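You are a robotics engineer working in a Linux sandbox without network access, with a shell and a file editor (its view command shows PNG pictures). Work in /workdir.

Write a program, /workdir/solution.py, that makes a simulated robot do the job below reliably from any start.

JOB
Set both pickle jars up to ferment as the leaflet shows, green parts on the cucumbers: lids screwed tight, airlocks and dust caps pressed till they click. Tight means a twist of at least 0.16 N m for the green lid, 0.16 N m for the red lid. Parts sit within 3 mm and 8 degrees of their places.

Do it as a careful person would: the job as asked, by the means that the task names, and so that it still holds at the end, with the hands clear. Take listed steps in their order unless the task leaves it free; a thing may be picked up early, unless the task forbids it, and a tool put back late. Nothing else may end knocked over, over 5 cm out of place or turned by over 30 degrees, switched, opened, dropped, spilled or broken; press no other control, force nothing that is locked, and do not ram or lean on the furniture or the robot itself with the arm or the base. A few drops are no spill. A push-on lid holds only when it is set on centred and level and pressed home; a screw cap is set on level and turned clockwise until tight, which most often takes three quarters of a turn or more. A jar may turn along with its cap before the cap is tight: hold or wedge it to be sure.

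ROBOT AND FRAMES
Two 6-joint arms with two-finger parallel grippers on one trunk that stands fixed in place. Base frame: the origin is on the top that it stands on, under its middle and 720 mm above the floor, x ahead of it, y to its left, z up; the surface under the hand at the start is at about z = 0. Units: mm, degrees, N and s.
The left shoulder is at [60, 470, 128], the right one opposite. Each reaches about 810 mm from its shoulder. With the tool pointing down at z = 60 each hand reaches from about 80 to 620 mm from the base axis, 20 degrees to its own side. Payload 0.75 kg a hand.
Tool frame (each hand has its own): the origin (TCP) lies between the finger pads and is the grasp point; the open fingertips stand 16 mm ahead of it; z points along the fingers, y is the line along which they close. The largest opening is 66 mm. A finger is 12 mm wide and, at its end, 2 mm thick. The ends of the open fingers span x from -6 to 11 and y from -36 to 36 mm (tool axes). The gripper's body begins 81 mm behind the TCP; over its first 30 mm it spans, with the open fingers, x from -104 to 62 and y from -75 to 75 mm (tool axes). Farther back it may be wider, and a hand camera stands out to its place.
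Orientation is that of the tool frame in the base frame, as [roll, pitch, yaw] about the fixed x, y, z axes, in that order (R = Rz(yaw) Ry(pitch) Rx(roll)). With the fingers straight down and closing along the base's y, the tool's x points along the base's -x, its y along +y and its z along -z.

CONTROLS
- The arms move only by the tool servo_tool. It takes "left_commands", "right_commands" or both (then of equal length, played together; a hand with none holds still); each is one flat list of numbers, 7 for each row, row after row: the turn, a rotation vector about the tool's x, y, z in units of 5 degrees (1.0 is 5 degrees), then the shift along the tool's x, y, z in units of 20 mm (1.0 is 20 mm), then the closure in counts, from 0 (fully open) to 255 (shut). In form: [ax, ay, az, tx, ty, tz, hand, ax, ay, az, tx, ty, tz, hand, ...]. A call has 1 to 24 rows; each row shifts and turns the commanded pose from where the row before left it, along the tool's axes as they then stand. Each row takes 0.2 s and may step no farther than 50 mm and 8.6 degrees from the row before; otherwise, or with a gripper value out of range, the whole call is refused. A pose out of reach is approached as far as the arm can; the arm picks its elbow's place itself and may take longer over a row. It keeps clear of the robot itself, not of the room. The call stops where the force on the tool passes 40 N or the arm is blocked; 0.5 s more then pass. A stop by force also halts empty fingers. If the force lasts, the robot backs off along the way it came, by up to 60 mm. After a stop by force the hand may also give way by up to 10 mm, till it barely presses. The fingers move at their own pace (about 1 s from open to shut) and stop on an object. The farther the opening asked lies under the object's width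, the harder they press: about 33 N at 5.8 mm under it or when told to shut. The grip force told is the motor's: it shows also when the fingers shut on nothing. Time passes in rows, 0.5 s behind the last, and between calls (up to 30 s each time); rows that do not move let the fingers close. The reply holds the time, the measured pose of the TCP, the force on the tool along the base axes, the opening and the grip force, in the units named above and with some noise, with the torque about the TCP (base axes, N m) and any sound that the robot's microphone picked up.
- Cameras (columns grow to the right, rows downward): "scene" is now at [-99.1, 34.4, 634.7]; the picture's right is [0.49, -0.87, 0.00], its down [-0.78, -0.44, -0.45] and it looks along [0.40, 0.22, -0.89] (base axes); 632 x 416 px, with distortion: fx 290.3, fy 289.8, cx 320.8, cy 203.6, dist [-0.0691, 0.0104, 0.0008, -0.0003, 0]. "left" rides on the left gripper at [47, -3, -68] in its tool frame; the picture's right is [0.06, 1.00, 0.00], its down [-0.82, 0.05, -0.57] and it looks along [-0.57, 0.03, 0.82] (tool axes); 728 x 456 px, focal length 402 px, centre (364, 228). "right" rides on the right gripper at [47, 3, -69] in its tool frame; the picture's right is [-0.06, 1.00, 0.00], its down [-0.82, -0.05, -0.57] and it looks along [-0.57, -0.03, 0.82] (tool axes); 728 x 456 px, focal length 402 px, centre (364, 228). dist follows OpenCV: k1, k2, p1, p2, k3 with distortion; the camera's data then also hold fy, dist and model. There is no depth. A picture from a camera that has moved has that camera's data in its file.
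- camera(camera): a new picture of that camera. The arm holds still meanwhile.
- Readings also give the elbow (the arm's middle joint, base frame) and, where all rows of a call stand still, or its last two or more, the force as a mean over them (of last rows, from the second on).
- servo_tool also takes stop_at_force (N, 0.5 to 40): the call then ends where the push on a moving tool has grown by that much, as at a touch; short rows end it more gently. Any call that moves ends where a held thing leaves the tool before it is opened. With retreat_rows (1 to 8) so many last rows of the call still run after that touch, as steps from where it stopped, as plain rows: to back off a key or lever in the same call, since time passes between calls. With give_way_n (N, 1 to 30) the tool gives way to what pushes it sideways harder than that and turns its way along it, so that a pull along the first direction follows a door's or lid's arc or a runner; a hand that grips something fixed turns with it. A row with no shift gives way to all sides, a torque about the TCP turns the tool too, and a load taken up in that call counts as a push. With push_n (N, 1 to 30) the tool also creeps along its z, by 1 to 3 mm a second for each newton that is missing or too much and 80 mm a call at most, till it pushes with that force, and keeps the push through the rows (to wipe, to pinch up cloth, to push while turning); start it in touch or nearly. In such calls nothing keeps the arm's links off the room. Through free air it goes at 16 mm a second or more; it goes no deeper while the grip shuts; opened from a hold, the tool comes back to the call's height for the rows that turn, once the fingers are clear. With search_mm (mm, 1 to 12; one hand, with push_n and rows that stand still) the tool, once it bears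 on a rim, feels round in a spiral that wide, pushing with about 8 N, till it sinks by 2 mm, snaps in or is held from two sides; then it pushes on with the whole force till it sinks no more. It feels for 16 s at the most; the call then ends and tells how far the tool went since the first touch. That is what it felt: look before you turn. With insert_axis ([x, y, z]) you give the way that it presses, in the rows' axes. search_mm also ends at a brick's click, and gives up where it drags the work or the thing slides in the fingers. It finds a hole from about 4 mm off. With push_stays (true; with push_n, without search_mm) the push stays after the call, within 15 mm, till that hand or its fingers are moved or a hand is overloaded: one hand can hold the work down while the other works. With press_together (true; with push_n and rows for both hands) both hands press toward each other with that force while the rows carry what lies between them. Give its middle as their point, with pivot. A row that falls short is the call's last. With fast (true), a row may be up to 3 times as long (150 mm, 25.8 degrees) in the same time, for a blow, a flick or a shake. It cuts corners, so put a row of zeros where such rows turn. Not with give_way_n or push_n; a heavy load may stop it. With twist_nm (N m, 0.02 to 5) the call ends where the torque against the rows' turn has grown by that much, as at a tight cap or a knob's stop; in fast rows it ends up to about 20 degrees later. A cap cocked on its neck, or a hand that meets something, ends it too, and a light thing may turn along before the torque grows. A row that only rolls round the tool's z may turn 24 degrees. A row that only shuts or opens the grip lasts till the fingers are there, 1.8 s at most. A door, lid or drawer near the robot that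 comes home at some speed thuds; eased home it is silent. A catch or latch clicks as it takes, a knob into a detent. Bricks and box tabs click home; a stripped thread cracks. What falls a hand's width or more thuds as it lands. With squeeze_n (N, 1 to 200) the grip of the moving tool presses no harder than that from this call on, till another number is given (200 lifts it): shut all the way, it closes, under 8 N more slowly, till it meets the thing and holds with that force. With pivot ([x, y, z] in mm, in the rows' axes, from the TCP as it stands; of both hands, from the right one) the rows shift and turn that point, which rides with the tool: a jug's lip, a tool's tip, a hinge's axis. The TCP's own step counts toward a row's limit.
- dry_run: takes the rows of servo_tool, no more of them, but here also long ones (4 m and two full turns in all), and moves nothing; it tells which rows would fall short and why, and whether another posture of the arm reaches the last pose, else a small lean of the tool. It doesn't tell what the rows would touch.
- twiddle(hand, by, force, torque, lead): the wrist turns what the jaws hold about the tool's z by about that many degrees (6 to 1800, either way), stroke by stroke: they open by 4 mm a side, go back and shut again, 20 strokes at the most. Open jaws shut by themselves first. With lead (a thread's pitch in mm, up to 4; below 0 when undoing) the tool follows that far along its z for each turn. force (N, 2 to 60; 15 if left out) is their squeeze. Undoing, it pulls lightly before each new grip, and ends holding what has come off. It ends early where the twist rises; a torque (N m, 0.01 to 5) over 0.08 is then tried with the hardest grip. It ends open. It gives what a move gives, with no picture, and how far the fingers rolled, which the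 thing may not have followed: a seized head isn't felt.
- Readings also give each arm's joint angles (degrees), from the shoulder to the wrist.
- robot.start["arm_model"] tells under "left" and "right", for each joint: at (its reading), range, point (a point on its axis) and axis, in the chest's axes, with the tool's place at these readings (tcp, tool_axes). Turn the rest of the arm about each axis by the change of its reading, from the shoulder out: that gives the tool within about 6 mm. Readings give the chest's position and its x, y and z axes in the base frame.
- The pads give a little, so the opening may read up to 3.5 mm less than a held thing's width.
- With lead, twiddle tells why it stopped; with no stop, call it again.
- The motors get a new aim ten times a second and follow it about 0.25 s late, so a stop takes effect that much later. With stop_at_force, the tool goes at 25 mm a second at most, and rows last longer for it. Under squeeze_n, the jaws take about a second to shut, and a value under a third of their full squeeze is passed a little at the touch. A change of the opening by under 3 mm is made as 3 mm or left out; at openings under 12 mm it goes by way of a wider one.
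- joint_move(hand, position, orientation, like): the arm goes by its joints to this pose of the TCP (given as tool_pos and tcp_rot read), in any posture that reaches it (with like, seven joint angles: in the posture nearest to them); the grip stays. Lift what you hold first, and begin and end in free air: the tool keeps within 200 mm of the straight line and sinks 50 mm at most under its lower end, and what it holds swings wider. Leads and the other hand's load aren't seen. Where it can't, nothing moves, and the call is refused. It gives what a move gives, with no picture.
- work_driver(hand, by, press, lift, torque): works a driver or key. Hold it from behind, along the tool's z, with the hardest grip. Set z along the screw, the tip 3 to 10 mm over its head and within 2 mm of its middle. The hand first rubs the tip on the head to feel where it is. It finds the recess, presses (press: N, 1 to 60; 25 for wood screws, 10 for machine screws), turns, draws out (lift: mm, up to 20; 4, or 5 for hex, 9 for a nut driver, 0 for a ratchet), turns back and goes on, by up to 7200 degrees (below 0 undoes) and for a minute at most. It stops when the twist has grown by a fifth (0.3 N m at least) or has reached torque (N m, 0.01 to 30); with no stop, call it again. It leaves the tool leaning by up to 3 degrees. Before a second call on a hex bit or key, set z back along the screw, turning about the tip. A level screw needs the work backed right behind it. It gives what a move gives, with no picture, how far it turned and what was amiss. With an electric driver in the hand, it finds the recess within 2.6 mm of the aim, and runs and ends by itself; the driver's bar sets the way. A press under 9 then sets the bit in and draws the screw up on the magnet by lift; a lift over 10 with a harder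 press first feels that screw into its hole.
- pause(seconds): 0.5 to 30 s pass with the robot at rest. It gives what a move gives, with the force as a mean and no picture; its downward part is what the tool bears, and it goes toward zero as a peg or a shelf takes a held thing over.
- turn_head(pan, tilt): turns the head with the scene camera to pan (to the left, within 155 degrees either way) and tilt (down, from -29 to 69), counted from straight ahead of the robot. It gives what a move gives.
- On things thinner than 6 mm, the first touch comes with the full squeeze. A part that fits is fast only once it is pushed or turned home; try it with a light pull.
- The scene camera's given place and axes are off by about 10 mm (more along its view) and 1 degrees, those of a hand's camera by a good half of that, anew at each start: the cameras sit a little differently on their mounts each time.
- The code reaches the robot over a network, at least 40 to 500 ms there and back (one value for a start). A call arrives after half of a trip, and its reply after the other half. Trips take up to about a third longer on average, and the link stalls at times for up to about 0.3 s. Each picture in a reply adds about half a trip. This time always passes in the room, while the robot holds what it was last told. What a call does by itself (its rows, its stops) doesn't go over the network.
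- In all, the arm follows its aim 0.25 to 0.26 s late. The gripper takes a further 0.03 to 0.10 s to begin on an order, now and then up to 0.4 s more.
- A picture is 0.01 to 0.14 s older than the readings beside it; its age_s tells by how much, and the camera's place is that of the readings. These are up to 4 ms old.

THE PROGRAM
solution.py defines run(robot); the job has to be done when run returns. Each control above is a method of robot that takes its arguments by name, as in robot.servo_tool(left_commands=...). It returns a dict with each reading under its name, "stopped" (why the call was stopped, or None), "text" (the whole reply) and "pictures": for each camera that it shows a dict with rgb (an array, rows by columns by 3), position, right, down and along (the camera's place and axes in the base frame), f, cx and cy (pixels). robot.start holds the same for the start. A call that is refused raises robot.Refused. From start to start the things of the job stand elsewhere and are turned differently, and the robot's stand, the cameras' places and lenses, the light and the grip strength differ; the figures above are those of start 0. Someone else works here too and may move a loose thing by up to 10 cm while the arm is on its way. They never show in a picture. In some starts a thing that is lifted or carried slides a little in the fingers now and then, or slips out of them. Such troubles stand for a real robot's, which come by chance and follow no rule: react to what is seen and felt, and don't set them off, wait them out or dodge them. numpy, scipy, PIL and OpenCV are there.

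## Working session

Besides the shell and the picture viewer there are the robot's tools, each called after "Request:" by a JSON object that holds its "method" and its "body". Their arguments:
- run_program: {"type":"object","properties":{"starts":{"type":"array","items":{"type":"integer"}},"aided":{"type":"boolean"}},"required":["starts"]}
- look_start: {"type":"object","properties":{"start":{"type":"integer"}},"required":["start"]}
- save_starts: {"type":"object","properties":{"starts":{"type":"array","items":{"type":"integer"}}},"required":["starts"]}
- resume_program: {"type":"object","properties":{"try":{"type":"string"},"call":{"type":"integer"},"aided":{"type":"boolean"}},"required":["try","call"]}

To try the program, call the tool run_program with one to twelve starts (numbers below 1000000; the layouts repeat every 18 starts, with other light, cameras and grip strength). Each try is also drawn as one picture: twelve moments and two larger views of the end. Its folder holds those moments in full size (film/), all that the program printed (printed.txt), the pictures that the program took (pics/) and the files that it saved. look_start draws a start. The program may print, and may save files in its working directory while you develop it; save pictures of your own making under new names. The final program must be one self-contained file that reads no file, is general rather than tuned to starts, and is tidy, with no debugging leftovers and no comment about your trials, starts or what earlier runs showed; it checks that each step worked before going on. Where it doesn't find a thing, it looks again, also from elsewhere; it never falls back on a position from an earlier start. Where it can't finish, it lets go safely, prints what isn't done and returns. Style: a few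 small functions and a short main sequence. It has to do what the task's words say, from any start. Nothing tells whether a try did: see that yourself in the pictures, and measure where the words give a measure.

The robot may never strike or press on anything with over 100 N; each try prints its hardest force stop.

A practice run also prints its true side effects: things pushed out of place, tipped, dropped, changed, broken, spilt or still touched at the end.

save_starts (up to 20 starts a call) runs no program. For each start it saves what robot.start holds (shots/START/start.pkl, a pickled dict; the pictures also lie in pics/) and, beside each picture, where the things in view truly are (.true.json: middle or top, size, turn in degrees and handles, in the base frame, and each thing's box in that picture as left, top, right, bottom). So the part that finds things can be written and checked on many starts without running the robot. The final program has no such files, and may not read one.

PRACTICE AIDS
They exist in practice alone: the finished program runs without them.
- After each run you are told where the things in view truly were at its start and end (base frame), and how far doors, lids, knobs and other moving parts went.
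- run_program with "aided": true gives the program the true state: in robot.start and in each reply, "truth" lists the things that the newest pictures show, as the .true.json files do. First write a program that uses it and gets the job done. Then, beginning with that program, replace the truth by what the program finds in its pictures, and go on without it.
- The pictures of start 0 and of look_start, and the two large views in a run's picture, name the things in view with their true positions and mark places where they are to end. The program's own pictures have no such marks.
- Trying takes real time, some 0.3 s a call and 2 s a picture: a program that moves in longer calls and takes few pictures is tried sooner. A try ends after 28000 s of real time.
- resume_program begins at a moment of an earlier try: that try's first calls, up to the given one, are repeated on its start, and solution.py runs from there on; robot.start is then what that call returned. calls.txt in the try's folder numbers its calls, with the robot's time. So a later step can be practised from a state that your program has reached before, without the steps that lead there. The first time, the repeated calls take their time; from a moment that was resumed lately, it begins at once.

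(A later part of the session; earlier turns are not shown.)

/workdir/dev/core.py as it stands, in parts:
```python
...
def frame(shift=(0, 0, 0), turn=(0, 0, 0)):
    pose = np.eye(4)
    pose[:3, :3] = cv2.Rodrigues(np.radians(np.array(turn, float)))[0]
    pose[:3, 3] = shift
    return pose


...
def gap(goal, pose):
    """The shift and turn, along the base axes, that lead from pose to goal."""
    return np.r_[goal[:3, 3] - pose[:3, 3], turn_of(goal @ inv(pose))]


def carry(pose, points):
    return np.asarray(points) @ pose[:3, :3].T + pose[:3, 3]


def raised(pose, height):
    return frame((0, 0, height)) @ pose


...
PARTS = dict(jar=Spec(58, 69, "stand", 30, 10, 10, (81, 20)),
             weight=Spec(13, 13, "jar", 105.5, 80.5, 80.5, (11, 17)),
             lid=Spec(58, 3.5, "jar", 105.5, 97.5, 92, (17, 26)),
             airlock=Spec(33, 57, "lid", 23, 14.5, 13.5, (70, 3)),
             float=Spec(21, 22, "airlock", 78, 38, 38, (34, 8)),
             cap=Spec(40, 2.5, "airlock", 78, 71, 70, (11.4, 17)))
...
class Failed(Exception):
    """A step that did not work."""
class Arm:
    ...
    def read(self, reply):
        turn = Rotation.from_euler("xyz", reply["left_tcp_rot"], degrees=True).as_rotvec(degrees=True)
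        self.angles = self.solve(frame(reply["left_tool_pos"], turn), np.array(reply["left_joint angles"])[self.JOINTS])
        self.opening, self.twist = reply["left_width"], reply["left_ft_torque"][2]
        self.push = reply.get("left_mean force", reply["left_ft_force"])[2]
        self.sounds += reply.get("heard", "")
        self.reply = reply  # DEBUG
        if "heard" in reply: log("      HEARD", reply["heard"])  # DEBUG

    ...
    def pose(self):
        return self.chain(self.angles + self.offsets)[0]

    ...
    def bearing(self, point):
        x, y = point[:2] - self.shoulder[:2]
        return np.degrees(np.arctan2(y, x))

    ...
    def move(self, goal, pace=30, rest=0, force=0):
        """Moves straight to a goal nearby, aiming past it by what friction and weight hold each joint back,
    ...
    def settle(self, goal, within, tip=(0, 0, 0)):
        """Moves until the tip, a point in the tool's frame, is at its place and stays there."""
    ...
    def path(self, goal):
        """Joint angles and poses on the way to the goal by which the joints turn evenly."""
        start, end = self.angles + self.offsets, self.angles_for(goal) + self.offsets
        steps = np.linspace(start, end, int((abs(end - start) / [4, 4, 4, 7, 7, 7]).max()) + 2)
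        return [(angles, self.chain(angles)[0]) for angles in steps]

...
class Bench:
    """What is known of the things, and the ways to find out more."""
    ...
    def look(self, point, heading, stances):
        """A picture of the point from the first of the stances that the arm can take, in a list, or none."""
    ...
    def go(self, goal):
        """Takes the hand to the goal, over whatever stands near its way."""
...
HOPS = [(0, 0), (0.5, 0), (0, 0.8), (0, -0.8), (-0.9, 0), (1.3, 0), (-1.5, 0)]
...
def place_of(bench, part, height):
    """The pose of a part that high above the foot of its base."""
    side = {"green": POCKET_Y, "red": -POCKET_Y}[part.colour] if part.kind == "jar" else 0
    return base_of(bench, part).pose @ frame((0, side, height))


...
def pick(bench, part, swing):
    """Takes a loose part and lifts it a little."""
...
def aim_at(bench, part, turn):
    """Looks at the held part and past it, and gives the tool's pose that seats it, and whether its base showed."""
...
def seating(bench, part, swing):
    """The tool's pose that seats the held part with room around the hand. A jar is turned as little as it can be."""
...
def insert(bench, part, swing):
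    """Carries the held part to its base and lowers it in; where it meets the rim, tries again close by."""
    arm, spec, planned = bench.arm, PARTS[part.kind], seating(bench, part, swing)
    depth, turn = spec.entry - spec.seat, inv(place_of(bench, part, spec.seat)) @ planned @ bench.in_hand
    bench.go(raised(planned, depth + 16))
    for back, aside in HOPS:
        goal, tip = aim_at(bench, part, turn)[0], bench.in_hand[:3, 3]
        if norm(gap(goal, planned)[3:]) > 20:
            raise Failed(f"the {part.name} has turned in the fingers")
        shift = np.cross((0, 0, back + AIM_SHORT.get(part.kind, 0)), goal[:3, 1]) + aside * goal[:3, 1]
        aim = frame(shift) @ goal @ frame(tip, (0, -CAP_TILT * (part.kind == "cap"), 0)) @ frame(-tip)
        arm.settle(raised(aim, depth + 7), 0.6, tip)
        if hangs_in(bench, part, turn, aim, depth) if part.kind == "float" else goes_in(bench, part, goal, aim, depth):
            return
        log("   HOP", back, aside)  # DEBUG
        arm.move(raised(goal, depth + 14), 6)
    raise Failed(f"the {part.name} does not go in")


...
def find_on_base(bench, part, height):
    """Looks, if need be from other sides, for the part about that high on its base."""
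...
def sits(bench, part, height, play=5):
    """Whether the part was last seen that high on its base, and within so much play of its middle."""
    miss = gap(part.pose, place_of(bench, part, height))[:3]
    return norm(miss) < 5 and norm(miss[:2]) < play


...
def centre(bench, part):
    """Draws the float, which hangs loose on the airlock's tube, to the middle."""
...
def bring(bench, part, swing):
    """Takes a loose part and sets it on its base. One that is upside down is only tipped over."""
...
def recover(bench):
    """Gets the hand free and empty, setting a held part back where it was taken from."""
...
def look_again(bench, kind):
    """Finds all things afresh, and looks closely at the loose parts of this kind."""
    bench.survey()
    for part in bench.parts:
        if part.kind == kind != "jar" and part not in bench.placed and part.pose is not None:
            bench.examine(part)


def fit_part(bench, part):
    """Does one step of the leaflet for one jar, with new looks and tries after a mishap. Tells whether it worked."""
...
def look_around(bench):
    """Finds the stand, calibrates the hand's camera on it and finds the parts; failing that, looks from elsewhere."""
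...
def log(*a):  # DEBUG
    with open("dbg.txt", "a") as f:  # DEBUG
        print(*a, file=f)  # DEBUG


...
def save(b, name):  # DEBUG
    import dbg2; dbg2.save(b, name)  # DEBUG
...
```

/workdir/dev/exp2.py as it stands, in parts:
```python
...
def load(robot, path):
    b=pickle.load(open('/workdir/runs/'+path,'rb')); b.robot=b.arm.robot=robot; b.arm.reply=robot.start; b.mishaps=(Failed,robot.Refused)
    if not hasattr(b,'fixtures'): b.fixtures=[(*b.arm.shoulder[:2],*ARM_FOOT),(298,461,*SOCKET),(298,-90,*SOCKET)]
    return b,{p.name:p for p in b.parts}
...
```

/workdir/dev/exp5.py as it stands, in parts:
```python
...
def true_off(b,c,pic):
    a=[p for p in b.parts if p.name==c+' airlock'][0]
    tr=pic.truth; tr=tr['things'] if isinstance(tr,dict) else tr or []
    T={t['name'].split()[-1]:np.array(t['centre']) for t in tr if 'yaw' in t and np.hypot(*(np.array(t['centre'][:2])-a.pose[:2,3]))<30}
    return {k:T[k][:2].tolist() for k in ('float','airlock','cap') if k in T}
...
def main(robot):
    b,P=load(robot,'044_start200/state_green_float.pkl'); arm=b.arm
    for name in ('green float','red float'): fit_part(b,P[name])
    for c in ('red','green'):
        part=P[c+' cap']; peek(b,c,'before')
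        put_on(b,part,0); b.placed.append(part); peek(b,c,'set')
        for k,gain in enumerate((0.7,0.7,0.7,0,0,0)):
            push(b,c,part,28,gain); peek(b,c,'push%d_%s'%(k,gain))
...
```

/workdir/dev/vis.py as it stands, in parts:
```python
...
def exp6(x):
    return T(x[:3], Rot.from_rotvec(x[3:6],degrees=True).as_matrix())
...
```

```bash
cd /workdir && cat > dev/exp6.py <<'E'
import pickle, dbg2, core, time
from core import *
from exp2 import load
from exp5 import true_off
old_insert=core.insert
V=['A']
PATHS=dict(
 B=[(12.1,1.1,7),(10.2,1.1,7),(8.4,1.1,7),(6.5,.6,7),(4.6,-.2,7),(2.7,-.1,3.5),(.8,0,0),(-1.1,0,0)],
 C=[(12.1,1.3,9),(10.2,1.3,9),(8.2,1.3,9),(6.3,1.3,9),(6.2,.4,9),(6.1,-.5,8),(4.6,-.4,6),(3.2,-.2,3),(1.6,0,0)],
 D=[(12.1,.7,4),(10.2,.7,4),(8.4,.7,4),(6.9,.5,4),(5.6,0,4),(4.2,0,4),(2.8,0,2),(1.3,0,0)])
def hooked(goal,tip,short,tilt):
    return frame(np.cross((0,0,short),goal[:3,1]))@goal@frame(tip,(0,-tilt,0))@frame(-tip)
def follow(arm,goal,tip,path):
    free=-np.inf; tr=[]; met=None
    for step,(h,short,tilt) in enumerate(path):
        arm.move(raised(hooked(goal,tip,short,tilt),h),1,rest=2)
        g=gap(arm.pose@frame(tip),goal@frame(tip))[:3]; reached=g[2]
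        tr.append('%.1f/%.1f/%.1f/%.0f'%(reached,g@np.cross((0,0,1),goal[:3,1]),g@goal[:3,1],arm.push))
        if step<2: free=max(free,arm.push)
        elif arm.push>free+4+3*(reached<8) and reached>h+.3 or reached>h+4.5: met=reached; break
    log('   PATH',*tr[2:]); return met
def insert(bench,part,swing):
    if part.kind!='cap' or V[0]=='A': return old_insert(bench,part,swing)
    arm,spec,planned=bench.arm,PARTS[part.kind],seating(bench,part,swing); path=PATHS[V[0]]
    depth,turn=7,inv(place_of(bench,part,spec.seat))@planned@bench.in_hand
    bench.go(raised(planned,depth+16))
    for back,aside in HOPS:
        goal,tip=aim_at(bench,part,turn)[0],bench.in_hand[:3,3]
        if norm(gap(goal,planned)[3:])>20: raise Failed('turned')
        goal=frame(np.cross((0,0,back),goal[:3,1])+aside*goal[:3,1])@goal
        arm.settle(raised(hooked(goal,tip,*path[0][1:]),14),0.6,tip)
        met=follow(arm,goal,tip,path)
        if met is None or met<3.5: return
        log('   HOP',back,aside); arm.move(raised(goal,depth+14),6)
    raise Failed('does not go in')
core.insert=insert
def cycles(b,P,order):
    for v in order:
      for c in ('green','red'):
        cap,fl,air=P[c+' cap'],P[c+' float'],P[c+' airlock']; V[0]=v
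        try:
            find_on_base(b,fl,38); log('RESULT',c,'found',*gap(fl.pose,air.pose)[:2].round(1))
            for k in range(3):
                if sits(b,fl,38,1.3): break
                centre(b,fl); find_on_base(b,fl,38)
            t0=true_off(b,c,b.last); o=gap(fl.pose,air.pose)[:2]
            home=cap.pose; log('CYCLE',v,c); bring(b,cap,0); home=b.taken_at; find_on_base(b,cap,71); t1=true_off(b,c,b.last)
            if 'float' not in t1:
                t1=true_off(b,c,b.look(carry(air.pose,(0,0,50)),0,[(130,35),(150,30),(170,25),(200,10)])[0])
            d=lambda t:np.subtract(t['float'],t['airlock']) if 'float' in t and 'airlock' in t else (9,9)
            log('RESULT',c,v,*o.round(1),*d(t0),*d(t1),round(b.arm.bearing(air.pose[:3,3])),*gap(cap.pose,place_of(b,cap,71))[:3].round(1))
            pick(b,cap,0); b.taken_at=home; recover(b); cap.pose=frame((*cap.pose[:2,3],home[2,3]))
        except b.mishaps as e:
            log('MISHAP',v,c,e)
            try: recover(b); look_again(b,'cap')
            except b.mishaps as e: log('MISHAP2',e); return
            if cap.pose is None: return
def main(robot):
    b,P=load(robot,'044_start200/state_green_float.pkl')
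    for name in ('green float','red float'): fit_part(b,P[name])
    cycles(b,P,'CBD')
def batch(robot):
    b=Bench(robot); look_around(b); P={p.name:p for p in b.parts}
    for part in b.parts[:-2]:
        if not fit_part(b,part): return
    save(b,'caps'); k=int(abs(robot.start['left_tool_pos'][0])*10)%4
    cycles(b,P,('ABCD'*3)[k:k+8])
E
cat > solution.py <<'E'
import sys; sys.path.insert(0,'/workdir/dev')
import exp6
run=exp6.main
E
```

```text
(no output)
```

Request:
{"method": "resume_program", "body": {"try": "044_start200", "call": 692, "aided": true}}

```text
start 200: the program ran to its end; ended at 1871 s after 769 calls; force stops 0; side effects: none; picture: runs/053_start200/film.png
truly, at the start (base frame, mm): cucumber jar middle [320.0, 365.0, 65.0], turned -90.0 degrees; pickle weight middle [225.0, 255.0, 24.0], turned -90.0 degrees; airlock float middle [220.0, 503.0, 29.0], turned -90.0 degrees; onion jar middle [320.0, 5.0, 65.0], turned -90.0 degrees; pickle weight middle [225.0, 115.0, 24.0], turned -90.0 degrees; airlock float middle [220.0, -133.0, 29.0], turned -90.0 degrees; green lid middle [226.0, 345.0, 24.0], turned -90.0 degrees; green airlock middle [295.0, 460.0, 51.0], turned -90.0 degrees; green dust cap middle [220.0, 433.0, 18.0], turned -90.0 degrees; red lid middle [226.0, 25.0, 24.0], turned -90.0 degrees; red airlock middle [295.0, -90.0, 51.0], turned -90.0 degrees; red dust cap middle [220.0, -63.0, 18.0], turned -90.0 degrees; teal gym shorts middle [409.0, -324.0, 34.0], its own corners (two of the hem, then the upper outer ends) [[363.0, -314.0, 1.0], [372.0, -443.0, 1.0], [476.0, -442.0, 5.0], [502.0, -294.0, 2.0]], the middle of its top edge [429.0, -400.0, 1.0], 18% lying open; pickling leaflet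 middle [555.0, 435.0, 133.0], turned -90.0 degrees; jar stand middle [330.0, 185.0, 27.0], turned -90.0 degrees; pickling board middle [300.0, 185.0, 11.0], turned -90.0 degrees
truly, at the end (base frame, mm): cucumber jar middle [331.0, 239.0, 75.0], turned -93.0 degrees; airlock float middle [331.0, 240.0, 182.0], turned -150.0 degrees; onion jar middle [329.0, 129.0, 75.0], turned -93.0 degrees; pickle weight middle [329.0, 130.0, 114.0], turned 17.0 degrees; airlock float middle [329.0, 129.0, 182.0], turned -68.0 degrees; green lid middle [331.0, 239.0, 126.0], turned 119.0 degrees; green airlock middle [331.0, 239.0, 166.0], turned -130.0 degrees; red lid middle [329.0, 129.0, 126.0], turned 145.0 degrees; red airlock middle [329.0, 129.0, 166.0], turned -70.0 degrees; red dust cap middle [219.0, -67.0, 18.0], turned -29.0 degrees; teal gym shorts middle [409.0, -324.0, 34.0], its own corners (two of the hem, then the upper outer ends) [[363.0, -314.0, 1.0], [372.0, -443.0, 1.0], [476.0, -442.0, 5.0], [502.0, -294.0, 2.0]], the middle of its top edge [429.0, -400.0, 1.0], 18% lying open; pickling board middle [300.0, 185.0, 11.0], turned -90.0 degrees; jar stand middle [330.0, 184.0, 27.0], turned -91.0 degrees
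```

```bash
cd /workdir && cp dev/final_047.py solution.py; grep -E "RESULT|PATH|HOP|MISHAP|CYCLE" runs/053_start200/dbg.txt | cut -c1-190
```

```text
RESULT green found 1.2 -0.1
CYCLE C green
   PATH 8.8/1.0/1.1/2 6.3/1.6/0.4/0 6.5/0.6/-0.6/-1 6.9/-0.1/0.2/-2 5.6/0.5/-0.6/-2 5.4/-0.4/-0.2/-2 3.1/0.4/-0.7/-2
RESULT green C 1.2 -0.1 1.0 0.0 1.0 0.0 -42 0.1 0.3 0.8
RESULT red found 0.1 -0.4
CYCLE C red
   PATH 10.0/1.3/-0.4/2 6.8/1.8/-0.4/1 6.8/0.8/-0.4/-2 8.0/1.0/-0.5/-2 6.3/-0.0/0.9/-2 5.0/1.2/-0.7/-2 3.5/0.3/-0.0/-2
RESULT red C 0.1 -0.4 0.0 -1.0 0.0 -1.0 -53 0.2 0.2 0.4
RESULT green found 0.9 0.5
CYCLE B green
   PATH 8.3/1.7/-0.3/1 6.1/0.9/0.4/0 6.0/0.8/0.3/3 5.8/0.1/0.2/4 6.0/-0.9/0.1/5
   HOP 0 0
   PATH 8.8/0.9/-0.6/1 7.6/0.5/1.2/3 7.2/-0.5/0.9/7 6.4/-1.0/0.2/3 3.5/-1.2/-0.3/2 2.5/-1.3/0.1/9
RESULT green B 0.9 0.5 1.0 0.0 1.0 1.0 -42 -0.2 0.2 0.2
RESULT red found 0.1 -0.4
CYCLE B red
   PATH 9.9/0.7/0.3/2 9.4/0.5/0.3/1 5.4/-0.2/0.2/2 4.2/0.0/-0.1/-2 3.7/0.2/-0.4/-2 0.0/-0.1/-0.1/3
RESULT red B 0.1 -0.4 0.0 -1.0 0.0 -1.0 -53 -0.7 0.0 0.9
RESULT green found 0.9 0.7
CYCLE D green
   PATH 7.4/1.3/-0.0/2 6.3/1.2/0.1/1 5.5/0.9/0.2/-0 2.9/0.6/0.4/2 1.9/1.5/-0.1/-2 1.3/0.7/-0.2/-2
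RESULT green D 0.9 0.7 1.0 1.0 1.0 1.0 -42 -1.2 0.4 0.5
RESULT red found -0.1 -0.3
CYCLE D red
   PATH 7.2/0.7/-1.1/1 7.1/0.7/-1.0/3 6.7/0.3/-0.6/5 6.4/-0.6/-0.1/10
   HOP 0 0
   PATH 10.5/0.6/-0.0/2 8.5/0.3/-0.2/6
   HOP 0.5 0
   PATH 8.8/-0.2/0.4/2 8.7/0.2/0.3/3 8.6/-0.2/0.2/4 7.4/-0.2/0.3/6 7.2/-1.2/0.5/3 6.7/-1.0/0.4/4
   HOP 0 0.8
   PATH 7.0/0.9/1.9/2 6.9/0.3/1.3/2 7.1/0.0/0.2/6 6.1/-0.9/0.0/10
   HOP 0 -0.8
   PATH 8.8/0.4/0.0/4 8.8/-0.0/0.0/5
   HOP -0.9 0
   PATH 8.7/0.2/0.5/1 8.7/0.4/-0.9/2 5.9/0.5/0.4/1 6.0/-0.0/0.3/3 5.8/-0.2/-0.0/1 6.3/-0.7/0.0/4
   HOP 1.3 0
   PATH 9.7/0.5/1.5/2 7.2/0.5/-0.2/2 7.3/0.1/0.2/3 6.3/-1.0/0.2/6 6.0/-0.8/0.1/-0 5.9/-0.7/0.3/1
   HOP -1.5 0
MISHAP D red does not go in
```

```bash
cd /workdir && python - <<'E'
s=open('dev/exp6.py').read()
s=s.replace(" D=[(12.1,.7,4)",""" E=[(12.1,1.7,12),(10.2,1.7,12),(8,1.7,12),(5.8,1.5,12),(5.6,.5,11),(5.4,-.6,9),(4.2,-.6,6),(3,-.3,3),(1.6,0,0),(1.5,0,0)],
 F=[(12.1,1.1,7),(10.2,1.1,7),(8.4,1.1,7),(6.5,1.1,7),(4.6,1,7),(2.9,.5,6),(2,.2,3),(1.5,0,0)],
 D=[(12.1,.7,4)""").replace("'ABCD'*3","'ACEF'*3")
open('dev/exp6.py','w').write(s)
E
cat > solution.py <<'E'
import sys; sys.path.insert(0,'/workdir/dev')
import exp6
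run=exp6.batch
E
```

```text
(no output)
```

Request:
{"method": "run_program", "body": {"starts": [400,401,402,403,404,405,406,407,408,409,410,411], "aided": true}}

```text
start 400: the program ran to its end; ended at 2750 s after 2273 calls; force stops 0; side effects: none; picture: runs/054_start400/film.png
truly, at the start (base frame, mm): cucumber jar middle [320.0, 365.0, 65.0], turned -90.0 degrees; pickle weight middle [225.0, 255.0, 24.0], turned -90.0 degrees; airlock float middle [220.0, 503.0, 29.0], turned -90.0 degrees; onion jar middle [320.0, 5.0, 65.0], turned -90.0 degrees; pickle weight middle [225.0, 115.0, 24.0], turned -90.0 degrees; airlock float middle [220.0, -133.0, 29.0], turned -90.0 degrees; green lid middle [226.0, 345.0, 24.0], turned -90.0 degrees; green airlock middle [295.0, 460.0, 51.0], turned -90.0 degrees; green dust cap middle [220.0, 433.0, 18.0], turned -90.0 degrees; red lid middle [226.0, 25.0, 24.0], turned -90.0 degrees; red airlock middle [295.0, -90.0, 51.0], turned -90.0 degrees; red dust cap middle [220.0, -63.0, 18.0], turned -90.0 degrees; teal gym shorts middle [409.0, -324.0, 34.0], its own corners (two of the hem, then the upper outer ends) [[363.0, -314.0, 1.0], [372.0, -443.0, 1.0], [476.0, -442.0, 5.0], [502.0, -294.0, 2.0]], the middle of its top edge [429.0, -400.0, 1.0], 18% lying open; pickling leaflet middle [550.0, 494.0, 133.0], turned -85.0 degrees; jar stand middle [330.0, 185.0, 27.0], turned -90.0 degrees; pickling board middle [300.0, 185.0, 11.0], turned -90.0 degrees
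truly, at the end (base frame, mm): cucumber jar middle [329.0, 240.0, 75.0], turned -93.0 degrees; airlock float middle [330.0, 241.0, 182.0], turned -155.0 degrees; onion jar middle [328.0, 131.0, 75.0], turned -92.0 degrees; airlock float middle [327.0, 132.0, 182.0], turned -69.0 degrees; green lid middle [329.0, 240.0, 126.0], turned 116.0 degrees; green airlock middle [329.0, 240.0, 166.0], turned -130.0 degrees; red lid middle [328.0, 131.0, 126.0], turned -163.0 degrees; red airlock middle [328.0, 131.0, 166.0], turned -69.0 degrees; red dust cap middle [221.0, -72.0, 18.0], turned 86.0 degrees; teal gym shorts middle [409.0, -324.0, 34.0], its own corners (two of the hem, then the upper outer ends) [[363.0, -314.0, 1.0], [372.0, -443.0, 1.0], [476.0, -442.0, 5.0], [502.0, -294.0, 2.0]], the middle of its top edge [429.0, -400.0, 1.0], 18% lying open; pickling board middle [300.0, 185.0, 11.0], turned -90.0 degrees; jar stand middle [329.0, 185.0, 27.0], turned -91.0 degrees

start 401: the program ran to its end; ended at 3087 s after 2292 calls; force stops 0; side effects: none; picture: runs/054_start401/film.png
truly, at the start (base frame, mm): cucumber jar middle [320.0, 365.0, 65.0], turned -90.0 degrees; pickle weight middle [225.0, 255.0, 24.0], turned -90.0 degrees; airlock float middle [220.0, 503.0, 29.0], turned -90.0 degrees; onion jar middle [320.0, 5.0, 65.0], turned -90.0 degrees; pickle weight middle [225.0, 115.0, 24.0], turned -90.0 degrees; airlock float middle [220.0, -133.0, 29.0], turned -90.0 degrees; green lid middle [226.0, 345.0, 24.0], turned -90.0 degrees; green airlock middle [295.0, 460.0, 51.0], turned -90.0 degrees; green dust cap middle [220.0, 433.0, 18.0], turned -90.0 degrees; red lid middle [226.0, 25.0, 24.0], turned -90.0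 degrees; red airlock middle [295.0, -90.0, 51.0], turned -90.0 degrees; red dust cap middle [220.0, -63.0, 18.0], turned -90.0 degrees; teal gym shorts middle [409.0, -324.0, 34.0], its own corners (two of the hem, then the upper outer ends) [[363.0, -314.0, 1.0], [372.0, -443.0, 1.0], [476.0, -442.0, 5.0], [502.0, -294.0, 2.0]], the middle of its top edge [429.0, -400.0, 1.0], 18% lying open; jar stand middle [330.0, 185.0, 27.0], turned -90.0 degrees; pickling board middle [300.0, 185.0, 11.0], turned -90.0 degrees; pickling leaflet middle [602.0, 459.0, 133.0], turned -87.0 degrees
truly, at the end (base frame, mm): cucumber jar middle [329.0, 242.0, 75.0], turned -93.0 degrees; airlock float middle [329.0, 241.0, 182.0], turned -139.0 degrees; onion jar middle [328.0, 131.0, 75.0], turned -93.0 degrees; airlock float middle [329.0, 132.0, 182.0], turned -73.0 degrees; green lid middle [329.0, 242.0, 126.0], turned 130.0 degrees; green airlock middle [329.0, 242.0, 166.0], turned -130.0 degrees; green dust cap middle [225.0, 431.0, 18.0], turned -120.0 degrees; red lid middle [328.0, 131.0, 126.0], turned -159.0 degrees; red airlock middle [328.0, 131.0, 166.0], turned -79.0 degrees; red dust cap middle [225.0, -78.0, 18.0], turned -3.0 degrees; teal gym shorts middle [409.0, -324.0, 34.0], its own corners (two of the hem, then the upper outer ends) [[363.0, -314.0, 1.0], [372.0, -443.0, 1.0], [476.0, -442.0, 5.0], [502.0, -294.0, 2.0]], the middle of its top edge [429.0, -400.0, 1.0], 18% lying open; pickling board middle [300.0, 185.0, 11.0], turned -90.0 degrees; jar stand middle [329.0, 186.0, 27.0], turned -91.0 degrees
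red float, try 1: the red float is not in the fingers

start 402: the program ran to its end; ended at 2803 s after 2252 calls; force stops 0; side effects: none; picture: runs/054_start402/film.png
truly, at the start (base frame, mm): cucumber jar middle [320.0, 365.0, 65.0], turned -90.0 degrees; pickle weight middle [225.0, 255.0, 24.0], turned -90.0 degrees; airlock float middle [220.0, 503.0, 29.0], turned -90.0 degrees; onion jar middle [320.0, 5.0, 65.0], turned -90.0 degrees; pickle weight middle [225.0, 115.0, 24.0], turned -90.0 degrees; airlock float middle [220.0, -133.0, 29.0], turned -90.0 degrees; green lid middle [226.0, 345.0, 24.0], turned -90.0 degrees; green airlock middle [295.0, 460.0, 51.0], turned -90.0 degrees; green dust cap middle [220.0, 433.0, 18.0], turned -90.0 degrees; red lid middle [226.0, 25.0, 24.0], turned -90.0 degrees; red airlock middle [295.0, -90.0, 51.0], turned -90.0 degrees; red dust cap middle [220.0, -63.0, 18.0], turned -90.0 degrees; teal gym shorts middle [409.0, -324.0, 34.0], its own corners (two of the hem, then the upper outer ends) [[363.0, -314.0, 1.0], [372.0, -443.0, 1.0], [476.0, -442.0, 5.0], [502.0, -294.0, 2.0]], the middle of its top edge [429.0, -400.0, 1.0], 18% lying open; pickling leaflet middle [579.0, 485.0, 133.0], turned -86.0 degrees; jar stand middle [330.0, 185.0, 27.0], turned -90.0 degrees; pickling board middle [300.0, 185.0, 11.0], turned -90.0 degrees
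truly, at the end (base frame, mm): airlock float middle [332.0, 239.0, 182.0], turned -153.0 degrees; onion jar middle [331.0, 130.0, 75.0], turned -93.0 degrees; airlock float middle [331.0, 129.0, 182.0], turned -67.0 degrees; green lid middle [332.0, 240.0, 126.0], turned 120.0 degrees; green airlock middle [332.0, 240.0, 166.0], turned -129.0 degrees; green dust cap middle [222.0, 435.0, 18.0], turned -54.0 degrees; red lid middle [331.0, 130.0, 126.0], turned -160.0 degrees; red airlock middle [331.0, 130.0, 166.0], turned -68.0 degrees; red dust cap middle [228.0, -67.0, 18.0], turned 76.0 degrees; teal gym shorts middle [409.0, -324.0, 34.0], its own corners (two of the hem, then the upper outer ends) [[363.0, -314.0, 1.0], [372.0, -443.0, 1.0], [476.0, -442.0, 5.0], [502.0, -294.0, 2.0]], the middle of its top edge [429.0, -400.0, 1.0], 18% lying open; pickling board middle [300.0, 185.0, 11.0], turned -90.0 degrees; jar stand middle [331.0, 185.0, 27.0], turned -91.0 degrees

start 403: the program ran to its end; ended at 2664 s after 2283 calls; force stops 0; side effects: none; picture: runs/054_start403/film.png
truly, at the start (base frame, mm): cucumber jar middle [320.0, 365.0, 65.0], turned -90.0 degrees; pickle weight middle [225.0, 255.0, 24.0], turned -90.0 degrees; airlock float middle [220.0, 503.0, 29.0], turned -90.0 degrees; onion jar middle [320.0, 5.0, 65.0], turned -90.0 degrees; pickle weight middle [225.0, 115.0, 24.0], turned -90.0 degrees; airlock float middle [220.0, -133.0, 29.0], turned -90.0 degrees; green lid middle [226.0, 345.0, 24.0], turned -90.0 degrees; green airlock middle [295.0, 460.0, 51.0], turned -90.0 degrees; green dust cap middle [220.0, 433.0, 18.0], turned -90.0 degrees; red lid middle [226.0, 25.0, 24.0], turned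 -90.0 degrees; red airlock middle [295.0, -90.0, 51.0], turned -90.0 degrees; red dust cap middle [220.0, -63.0, 18.0], turned -90.0 degrees; teal gym shorts middle [409.0, -324.0, 34.0], its own corners (two of the hem, then the upper outer ends) [[363.0, -314.0, 1.0], [372.0, -443.0, 1.0], [476.0, -442.0, 5.0], [502.0, -294.0, 2.0]], the middle of its top edge [429.0, -400.0, 1.0], 18% lying open; jar stand middle [330.0, 185.0, 27.0], turned -90.0 degrees; pickling leaflet middle [540.0, 509.0, 133.0], turned -92.0 degrees; pickling board middle [300.0, 185.0, 11.0], turned -90.0 degrees
truly, at the end (base frame, mm): cucumber jar middle [331.0, 240.0, 75.0], turned -93.0 degrees; airlock float middle [330.0, 239.0, 182.0], turned -151.0 degrees; onion jar middle [329.0, 129.0, 75.0], turned -93.0 degrees; airlock float middle [329.0, 129.0, 182.0], turned -66.0 degrees; green lid middle [331.0, 240.0, 126.0], turned 122.0 degrees; green airlock middle [331.0, 240.0, 166.0], turned -129.0 degrees; green dust cap middle [223.0, 429.0, 18.0], turned 144.0 degrees; red lid middle [329.0, 129.0, 126.0], turned 169.0 degrees; red airlock middle [329.0, 129.0, 166.0], turned -68.0 degrees; red dust cap middle [214.0, -73.0, 18.0], turned 74.0 degrees; teal gym shorts middle [409.0, -324.0, 34.0], its own corners (two of the hem, then the upper outer ends) [[363.0, -314.0, 1.0], [372.0, -443.0, 1.0], [476.0, -442.0, 5.0], [502.0, -294.0, 2.0]], the middle of its top edge [429.0, -400.0, 1.0], 18% lying open; pickling board middle [300.0, 185.0, 11.0], turned -90.0 degrees; jar stand middle [330.0, 184.0, 27.0], turned -91.0 degrees

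start 404: the program ran to its end; ended at 2746 s after 2249 calls; force stops 0; side effects: none; picture: runs/054_start404/film.png
truly, at the start (base frame, mm): cucumber jar middle [320.0, 365.0, 65.0], turned -90.0 degrees; pickle weight middle [225.0, 255.0, 24.0], turned -90.0 degrees; airlock float middle [220.0, 503.0, 29.0], turned -90.0 degrees; onion jar middle [320.0, 5.0, 65.0], turned -90.0 degrees; pickle weight middle [225.0, 115.0, 24.0], turned -90.0 degrees; airlock float middle [220.0, -133.0, 29.0], turned -90.0 degrees; green lid middle [226.0, 345.0, 24.0], turned -90.0 degrees; green airlock middle [295.0, 460.0, 51.0], turned -90.0 degrees; green dust cap middle [220.0, 433.0, 18.0], turned -90.0 degrees; red lid middle [226.0, 25.0, 24.0], turned -90.0 degrees; red airlock middle [295.0, -90.0, 51.0], turned -90.0 degrees; red dust cap middle [220.0, -63.0, 18.0], turned -90.0 degrees; teal gym shorts middle [409.0, -324.0, 34.0], its own corners (two of the hem, then the upper outer ends) [[363.0, -314.0, 1.0], [372.0, -443.0, 1.0], [476.0, -442.0, 5.0], [502.0, -294.0, 2.0]], the middle of its top edge [429.0, -400.0, 1.0], 18% lying open; pickling leaflet middle [576.0, 518.0, 133.0], turned -92.0 degrees; jar stand middle [330.0, 185.0, 27.0], turned -90.0 degrees; pickling board middle [300.0, 185.0, 11.0], turned -90.0 degrees
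truly, at the end (base frame, mm): cucumber jar middle [331.0, 240.0, 75.0], turned -93.0 degrees; airlock float middle [331.0, 241.0, 182.0], turned -147.0 degrees; onion jar middle [331.0, 131.0, 75.0], turned -92.0 degrees; airlock float middle [330.0, 132.0, 182.0], turned -68.0 degrees; green lid middle [331.0, 240.0, 126.0], turned 120.0 degrees; green airlock middle [331.0, 240.0, 166.0], turned -128.0 degrees; red lid middle [331.0, 131.0, 126.0], turned -161.0 degrees; red airlock middle [331.0, 131.0, 166.0], turned -80.0 degrees; red dust cap middle [222.0, -72.0, 18.0], turned 80.0 degrees; teal gym shorts middle [409.0, -324.0, 34.0], its own corners (two of the hem, then the upper outer ends) [[363.0, -314.0, 1.0], [372.0, -443.0, 1.0], [476.0, -442.0, 5.0], [502.0, -294.0, 2.0]], the middle of its top edge [429.0, -400.0, 1.0], 18% lying open; pickling board middle [300.0, 185.0, 11.0], turned -90.0 degrees; jar stand middle [330.0, 185.0, 27.0], turned -91.0 degrees

start 405: the program ran to its end; ended at 2866 s after 2526 calls; force stops 0; side effects: none; picture: runs/054_start405/film.png
truly, at the start (base frame, mm): cucumber jar middle [320.0, 365.0, 65.0], turned -90.0 degrees; pickle weight middle [225.0, 255.0, 24.0], turned -90.0 degrees; airlock float middle [220.0, 503.0, 29.0], turned -90.0 degrees; onion jar middle [320.0, 5.0, 65.0], turned -90.0 degrees; pickle weight middle [225.0, 115.0, 24.0], turned -90.0 degrees; airlock float middle [220.0, -133.0, 29.0], turned -90.0 degrees; green lid middle [226.0, 345.0, 24.0], turned -90.0 degrees; green airlock middle [295.0, 460.0, 51.0], turned -90.0 degrees; green dust cap middle [220.0, 433.0, 18.0], turned -90.0 degrees; red lid middle [226.0, 25.0, 24.0], turned -90.0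 degrees; red airlock middle [295.0, -90.0, 51.0], turned -90.0 degrees; red dust cap middle [220.0, -63.0, 18.0], turned -90.0 degrees; teal gym shorts middle [409.0, -324.0, 34.0], its own corners (two of the hem, then the upper outer ends) [[363.0, -314.0, 1.0], [372.0, -443.0, 1.0], [476.0, -442.0, 5.0], [502.0, -294.0, 2.0]], the middle of its top edge [429.0, -400.0, 1.0], 18% lying open; pickling leaflet middle [547.0, 462.0, 133.0], turned -96.0 degrees; jar stand middle [330.0, 185.0, 27.0], turned -90.0 degrees
truly, at the end (base frame, mm): airlock float middle [331.0, 241.0, 182.0], turned -148.0 degrees; onion jar middle [330.0, 130.0, 75.0], turned -93.0 degrees; airlock float middle [329.0, 132.0, 182.0], turned -67.0 degrees; green lid middle [332.0, 240.0, 126.0], turned 59.0 degrees; green airlock middle [332.0, 240.0, 166.0], turned -128.0 degrees; green dust cap middle [225.0, 437.0, 18.0], turned 152.0 degrees; red lid middle [330.0, 130.0, 126.0], turned -162.0 degrees; red airlock middle [330.0, 130.0, 166.0], turned -74.0 degrees; red dust cap middle [226.0, -69.0, 18.0], turned 75.0 degrees; teal gym shorts middle [409.0, -324.0, 34.0], its own corners (two of the hem, then the upper outer ends) [[363.0, -314.0, 1.0], [372.0, -443.0, 1.0], [476.0, -442.0, 5.0], [502.0, -294.0, 2.0]], the middle of its top edge [429.0, -400.0, 1.0], 18% lying open; pickling board middle [300.0, 185.0, 11.0], turned -90.0 degrees; jar stand middle [332.0, 185.0, 27.0], turned -91.0 degrees
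green lid, try 1: the green lid does not go in

start 406: the program ran to its end; ended at 2839 s after 2499 calls; force stops 0; side effects: none; picture: runs/054_start406/film.png
truly, at the start (base frame, mm): cucumber jar middle [320.0, 365.0, 65.0], turned -90.0 degrees; pickle weight middle [225.0, 255.0, 24.0], turned -90.0 degrees; airlock float middle [220.0, 503.0, 29.0], turned -90.0 degrees; onion jar middle [320.0, 5.0, 65.0], turned -90.0 degrees; pickle weight middle [225.0, 115.0, 24.0], turned -90.0 degrees; airlock float middle [220.0, -133.0, 29.0], turned -90.0 degrees; green lid middle [226.0, 345.0, 24.0], turned -90.0 degrees; green airlock middle [295.0, 460.0, 51.0], turned -90.0 degrees; green dust cap middle [220.0, 433.0, 18.0], turned -90.0 degrees; red lid middle [226.0, 25.0, 24.0], turned -90.0 degrees; red airlock middle [295.0, -90.0, 51.0], turned -90.0 degrees; red dust cap middle [220.0, -63.0, 18.0], turned -90.0 degrees; teal gym shorts middle [409.0, -324.0, 34.0], its own corners (two of the hem, then the upper outer ends) [[363.0, -314.0, 1.0], [372.0, -443.0, 1.0], [476.0, -442.0, 5.0], [502.0, -294.0, 2.0]], the middle of its top edge [429.0, -400.0, 1.0], 18% lying open; pickling leaflet middle [608.0, 414.0, 133.0], turned -89.0 degrees; jar stand middle [330.0, 185.0, 27.0], turned -90.0 degrees; pickling board middle [300.0, 185.0, 11.0], turned -90.0 degrees
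truly, at the end (base frame, mm): cucumber jar middle [333.0, 240.0, 75.0], turned -93.0 degrees; airlock float middle [332.0, 241.0, 182.0], turned -149.0 degrees; onion jar middle [331.0, 131.0, 75.0], turned -93.0 degrees; airlock float middle [332.0, 130.0, 182.0], turned -67.0 degrees; green lid middle [333.0, 240.0, 126.0], turned 118.0 degrees; green airlock middle [333.0, 240.0, 166.0], turned -128.0 degrees; green dust cap middle [224.0, 433.0, 18.0], turned 148.0 degrees; red lid middle [331.0, 131.0, 126.0], turned -158.0 degrees; red airlock middle [331.0, 131.0, 166.0], turned -79.0 degrees; red dust cap middle [221.0, -69.0, 18.0], turned 75.0 degrees; teal gym shorts middle [409.0, -324.0, 34.0], its own corners (two of the hem, then the upper outer ends) [[363.0, -314.0, 1.0], [372.0, -443.0, 1.0], [476.0, -442.0, 5.0], [502.0, -294.0, 2.0]], the middle of its top edge [429.0, -400.0, 1.0], 18% lying open; pickling board middle [300.0, 185.0, 11.0], turned -90.0 degrees; jar stand middle [332.0, 185.0, 27.0], turned -91.0 degrees

start 407: the program ran to its end; ended at 2801 s after 2143 calls; force stops 0; side effects: none; picture: runs/054_start407/film.png
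truly, at the start (base frame, mm): cucumber jar middle [320.0, 365.0, 65.0], turned -90.0 degrees; pickle weight middle [225.0, 255.0, 24.0], turned -90.0 degrees; airlock float middle [220.0, 503.0, 29.0], turned -90.0 degrees; onion jar middle [320.0, 5.0, 65.0], turned -90.0 degrees; pickle weight middle [225.0, 115.0, 24.0], turned -90.0 degrees; airlock float middle [220.0, -133.0, 29.0], turned -90.0 degrees; green lid middle [226.0, 345.0, 24.0], turned -90.0 degrees; green airlock middle [295.0, 460.0, 51.0], turned -90.0 degrees; green dust cap middle [220.0, 433.0, 18.0], turned -90.0 degrees; red lid middle [226.0, 25.0, 24.0], turned -90.0 degrees; red airlock middle [295.0, -90.0, 51.0], turned -90.0 degrees; red dust cap middle [220.0, -63.0, 18.0], turned -90.0 degrees; teal gym shorts middle [409.0, -324.0, 34.0], its own corners (two of the hem, then the upper outer ends) [[363.0, -314.0, 1.0], [372.0, -443.0, 1.0], [476.0, -442.0, 5.0], [502.0, -294.0, 2.0]], the middle of its top edge [429.0, -400.0, 1.0], 18% lying open; jar stand middle [330.0, 185.0, 27.0], turned -90.0 degrees; pickling board middle [300.0, 185.0, 11.0], turned -90.0 degrees; pickling leaflet middle [594.0, 427.0, 133.0], turned -82.0 degrees
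truly, at the end (base frame, mm): cucumber jar middle [329.0, 242.0, 75.0], turned -93.0 degrees; airlock float middle [329.0, 244.0, 182.0], turned -148.0 degrees; onion jar middle [328.0, 132.0, 75.0], turned -93.0 degrees; airlock float middle [327.0, 131.0, 182.0], turned -67.0 degrees; green airlock middle [329.0, 242.0, 166.0], turned -128.0 degrees; green dust cap middle [223.0, 435.0, 18.0], turned -141.0 degrees; red lid middle [328.0, 132.0, 126.0], turned -160.0 degrees; red airlock middle [328.0, 132.0, 166.0], turned -78.0 degrees; red dust cap middle [255.0, -33.0, 18.0], turned 54.0 degrees; teal gym shorts middle [409.0, -324.0, 34.0], its own corners (two of the hem, then the upper outer ends) [[363.0, -314.0, 1.0], [372.0, -443.0, 1.0], [476.0, -442.0, 5.0], [502.0, -294.0, 2.0]], the middle of its top edge [429.0, -400.0, 1.0], 18% lying open; pickling board middle [300.0, 185.0, 11.0], turned -90.0 degrees; jar stand middle [328.0, 187.0, 27.0], turned -91.0 degrees

start 408: the program ran to its end; ended at 3183 s after 2637 calls; force stops 0; side effects: none; picture: runs/054_start408/film.png
truly, at the start (base frame, mm): cucumber jar middle [320.0, 365.0, 65.0], turned -90.0 degrees; pickle weight middle [225.0, 255.0, 24.0], turned -90.0 degrees; airlock float middle [220.0, 503.0, 29.0], turned -90.0 degrees; onion jar middle [320.0, 5.0, 65.0], turned -90.0 degrees; pickle weight middle [225.0, 115.0, 24.0], turned -90.0 degrees; airlock float middle [220.0, -133.0, 29.0], turned -90.0 degrees; green lid middle [226.0, 345.0, 24.0], turned -90.0 degrees; green airlock middle [295.0, 460.0, 51.0], turned -90.0 degrees; green dust cap middle [220.0, 433.0, 18.0], turned -90.0 degrees; red lid middle [226.0, 25.0, 24.0], turned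 -90.0 degrees; red airlock middle [295.0, -90.0, 51.0], turned -90.0 degrees; red dust cap middle [220.0, -63.0, 18.0], turned -90.0 degrees; teal gym shorts middle [409.0, -324.0, 34.0], its own corners (two of the hem, then the upper outer ends) [[363.0, -314.0, 1.0], [372.0, -443.0, 1.0], [476.0, -442.0, 5.0], [502.0, -294.0, 2.0]], the middle of its top edge [429.0, -400.0, 1.0], 18% lying open; pickling leaflet middle [578.0, 414.0, 133.0], turned -97.0 degrees; jar stand middle [330.0, 185.0, 27.0], turned -90.0 degrees; pickling board middle [300.0, 185.0, 11.0], turned -90.0 degrees
truly, at the end (base frame, mm): cucumber jar middle [332.0, 240.0, 75.0], turned -93.0 degrees; airlock float middle [331.0, 240.0, 182.0], turned -144.0 degrees; onion jar middle [331.0, 130.0, 75.0], turned -93.0 degrees; airlock float middle [329.0, 131.0, 182.0], turned -68.0 degrees; green lid middle [332.0, 240.0, 126.0], turned 67.0 degrees; green airlock middle [332.0, 240.0, 166.0], turned -129.0 degrees; green dust cap middle [221.0, 436.0, 18.0], turned -136.0 degrees; red lid middle [331.0, 130.0, 126.0], turned 160.0 degrees; red airlock middle [331.0, 130.0, 166.0], turned -79.0 degrees; red dust cap middle [228.0, -72.0, 18.0], turned 125.0 degrees; teal gym shorts middle [409.0, -324.0, 34.0], its own corners (two of the hem, then the upper outer ends) [[363.0, -314.0, 1.0], [372.0, -443.0, 1.0], [476.0, -442.0, 5.0], [502.0, -294.0, 2.0]], the middle of its top edge [429.0, -400.0, 1.0], 18% lying open; pickling board middle [300.0, 185.0, 11.0], turned -90.0 degrees; jar stand middle [332.0, 185.0, 27.0], turned -91.0 degrees
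green lid, try 1: the green lid does not go in
green lid, try 2: the green lid does not go in

start 409: the program ran to its end; ended at 2942 s after 2276 calls; force stops 0; side effects: none; picture: runs/054_start409/film.png
truly, at the start (base frame, mm): cucumber jar middle [320.0, 365.0, 65.0], turned -90.0 degrees; pickle weight middle [225.0, 255.0, 24.0], turned -90.0 degrees; airlock float middle [220.0, 503.0, 29.0], turned -90.0 degrees; onion jar middle [320.0, 5.0, 65.0], turned -90.0 degrees; pickle weight middle [225.0, 115.0, 24.0], turned -90.0 degrees; airlock float middle [220.0, -133.0, 29.0], turned -90.0 degrees; green lid middle [226.0, 345.0, 24.0], turned -90.0 degrees; green airlock middle [295.0, 460.0, 51.0], turned -90.0 degrees; green dust cap middle [220.0, 433.0, 18.0], turned -90.0 degrees; red lid middle [226.0, 25.0, 24.0], turned -90.0 degrees; red airlock middle [295.0, -90.0, 51.0], turned -90.0 degrees; red dust cap middle [220.0, -63.0, 18.0], turned -90.0 degrees; teal gym shorts middle [409.0, -324.0, 34.0], its own corners (two of the hem, then the upper outer ends) [[363.0, -314.0, 1.0], [372.0, -443.0, 1.0], [476.0, -442.0, 5.0], [502.0, -294.0, 2.0]], the middle of its top edge [429.0, -400.0, 1.0], 18% lying open; pickling leaflet middle [561.0, 464.0, 133.0], turned -85.0 degrees; jar stand middle [330.0, 185.0, 27.0], turned -90.0 degrees; pickling board middle [300.0, 185.0, 11.0], turned -90.0 degrees
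truly, at the end (base frame, mm): airlock float middle [329.0, 240.0, 182.0], turned -141.0 degrees; onion jar middle [329.0, 129.0, 75.0], turned -93.0 degrees; airlock float middle [329.0, 130.0, 182.0], turned -67.0 degrees; green lid middle [330.0, 239.0, 126.0], turned 128.0 degrees; green airlock middle [330.0, 239.0, 166.0], turned -130.0 degrees; green dust cap middle [221.0, 435.0, 18.0], turned -125.0 degrees; red lid middle [329.0, 129.0, 126.0], turned -163.0 degrees; red airlock middle [329.0, 129.0, 166.0], turned -79.0 degrees; red dust cap middle [222.0, -67.0, 18.0], turned 75.0 degrees; teal gym shorts middle [409.0, -324.0, 34.0], its own corners (two of the hem, then the upper outer ends) [[363.0, -314.0, 1.0], [372.0, -443.0, 1.0], [476.0, -442.0, 5.0], [502.0, -294.0, 2.0]], the middle of its top edge [429.0, -400.0, 1.0], 18% lying open; pickling board middle [300.0, 185.0, 11.0], turned -90.0 degrees; jar stand middle [330.0, 184.0, 27.0], turned -91.0 degrees

start 410: the program ran to its end; ended at 2836 s after 2296 calls; force stops 0; side effects: none; picture: runs/054_start410/film.png
truly, at the start (base frame, mm): cucumber jar middle [320.0, 365.0, 65.0], turned -90.0 degrees; pickle weight middle [225.0, 255.0, 24.0], turned -90.0 degrees; airlock float middle [220.0, 503.0, 29.0], turned -90.0 degrees; onion jar middle [320.0, 5.0, 65.0], turned -90.0 degrees; pickle weight middle [225.0, 115.0, 24.0], turned -90.0 degrees; airlock float middle [220.0, -133.0, 29.0], turned -90.0 degrees; green lid middle [226.0, 345.0, 24.0], turned -90.0 degrees; green airlock middle [295.0, 460.0, 51.0], turned -90.0 degrees; green dust cap middle [220.0, 433.0, 18.0], turned -90.0 degrees; red lid middle [226.0, 25.0, 24.0], turned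 -90.0 degrees; red airlock middle [295.0, -90.0, 51.0], turned -90.0 degrees; red dust cap middle [220.0, -63.0, 18.0], turned -90.0 degrees; teal gym shorts middle [409.0, -324.0, 34.0], its own corners (two of the hem, then the upper outer ends) [[363.0, -314.0, 1.0], [372.0, -443.0, 1.0], [476.0, -442.0, 5.0], [502.0, -294.0, 2.0]], the middle of its top edge [429.0, -400.0, 1.0], 18% lying open; pickling leaflet middle [581.0, 518.0, 133.0], turned -89.0 degrees; jar stand middle [330.0, 185.0, 27.0], turned -90.0 degrees; pickling board middle [300.0, 185.0, 11.0], turned -90.0 degrees
truly, at the end (base frame, mm): cucumber jar middle [332.0, 241.0, 75.0], turned -93.0 degrees; airlock float middle [332.0, 241.0, 182.0], turned -140.0 degrees; onion jar middle [331.0, 132.0, 75.0], turned -92.0 degrees; airlock float middle [331.0, 130.0, 182.0], turned -65.0 degrees; green lid middle [332.0, 241.0, 126.0], turned 129.0 degrees; green airlock middle [332.0, 241.0, 166.0], turned -128.0 degrees; green dust cap middle [219.0, 434.0, 18.0], turned 172.0 degrees; red lid middle [331.0, 132.0, 126.0], turned -169.0 degrees; red airlock middle [331.0, 132.0, 166.0], turned -77.0 degrees; red dust cap middle [224.0, -72.0, 18.0], turned 102.0 degrees; teal gym shorts middle [409.0, -324.0, 34.0], its own corners (two of the hem, then the upper outer ends) [[363.0, -314.0, 1.0], [372.0, -443.0, 1.0], [476.0, -442.0, 5.0], [502.0, -294.0, 2.0]], the middle of its top edge [429.0, -400.0, 1.0], 18% lying open; pickling board middle [300.0, 185.0, 11.0], turned -90.0 degrees; jar stand middle [331.0, 186.0, 27.0], turned -90.0 degrees
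red jar, try 1: stopped in row 8 (left hand): the held thing left the tool; the commanded pose is now the measured one

start 411: the program ran to its end; ended at 2575 s after 2243 calls; force stops 0; side effects: none; picture: runs/054_start411/film.png
truly, at the start (base frame, mm): cucumber jar middle [320.0, 365.0, 65.0], turned -90.0 degrees; pickle weight middle [225.0, 255.0, 24.0], turned -90.0 degrees; airlock float middle [220.0, 503.0, 29.0], turned -90.0 degrees; onion jar middle [320.0, 5.0, 65.0], turned -90.0 degrees; pickle weight middle [225.0, 115.0, 24.0], turned -90.0 degrees; airlock float middle [220.0, -133.0, 29.0], turned -90.0 degrees; green lid middle [226.0, 345.0, 24.0], turned -90.0 degrees; green airlock middle [295.0, 460.0, 51.0], turned -90.0 degrees; green dust cap middle [220.0, 433.0, 18.0], turned -90.0 degrees; red lid middle [226.0, 25.0, 24.0], turned -90.0 degrees; red airlock middle [295.0, -90.0, 51.0], turned -90.0 degrees; red dust cap middle [220.0, -63.0, 18.0], turned -90.0 degrees; teal gym shorts middle [409.0, -324.0, 34.0], its own corners (two of the hem, then the upper outer ends) [[363.0, -314.0, 1.0], [372.0, -443.0, 1.0], [476.0, -442.0, 5.0], [502.0, -294.0, 2.0]], the middle of its top edge [429.0, -400.0, 1.0], 18% lying open; pickling leaflet middle [574.0, 416.0, 133.0], turned -98.0 degrees; jar stand middle [330.0, 185.0, 27.0], turned -90.0 degrees; pickling board middle [300.0, 185.0, 11.0], turned -90.0 degrees
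truly, at the end (base frame, mm): cucumber jar middle [333.0, 240.0, 75.0], turned -93.0 degrees; airlock float middle [333.0, 242.0, 182.0], turned -139.0 degrees; onion jar middle [332.0, 131.0, 75.0], turned -93.0 degrees; airlock float middle [332.0, 131.0, 182.0], turned -67.0 degrees; green lid middle [333.0, 240.0, 126.0], turned 126.0 degrees; green airlock middle [333.0, 240.0, 166.0], turned -130.0 degrees; green dust cap middle [223.0, 433.0, 18.0], turned -153.0 degrees; red lid middle [332.0, 131.0, 126.0], turned -161.0 degrees; red airlock middle [332.0, 131.0, 166.0], turned -79.0 degrees; red dust cap middle [222.0, -72.0, 18.0], turned 121.0 degrees; teal gym shorts middle [409.0, -324.0, 34.0], its own corners (two of the hem, then the upper outer ends) [[363.0, -314.0, 1.0], [372.0, -443.0, 1.0], [476.0, -442.0, 5.0], [502.0, -294.0, 2.0]], the middle of its top edge [429.0, -400.0, 1.0], 18% lying open; pickling board middle [301.0, 185.0, 11.0], turned -90.0 degrees; jar stand middle [333.0, 185.0, 27.0], turned -91.0 degrees
```

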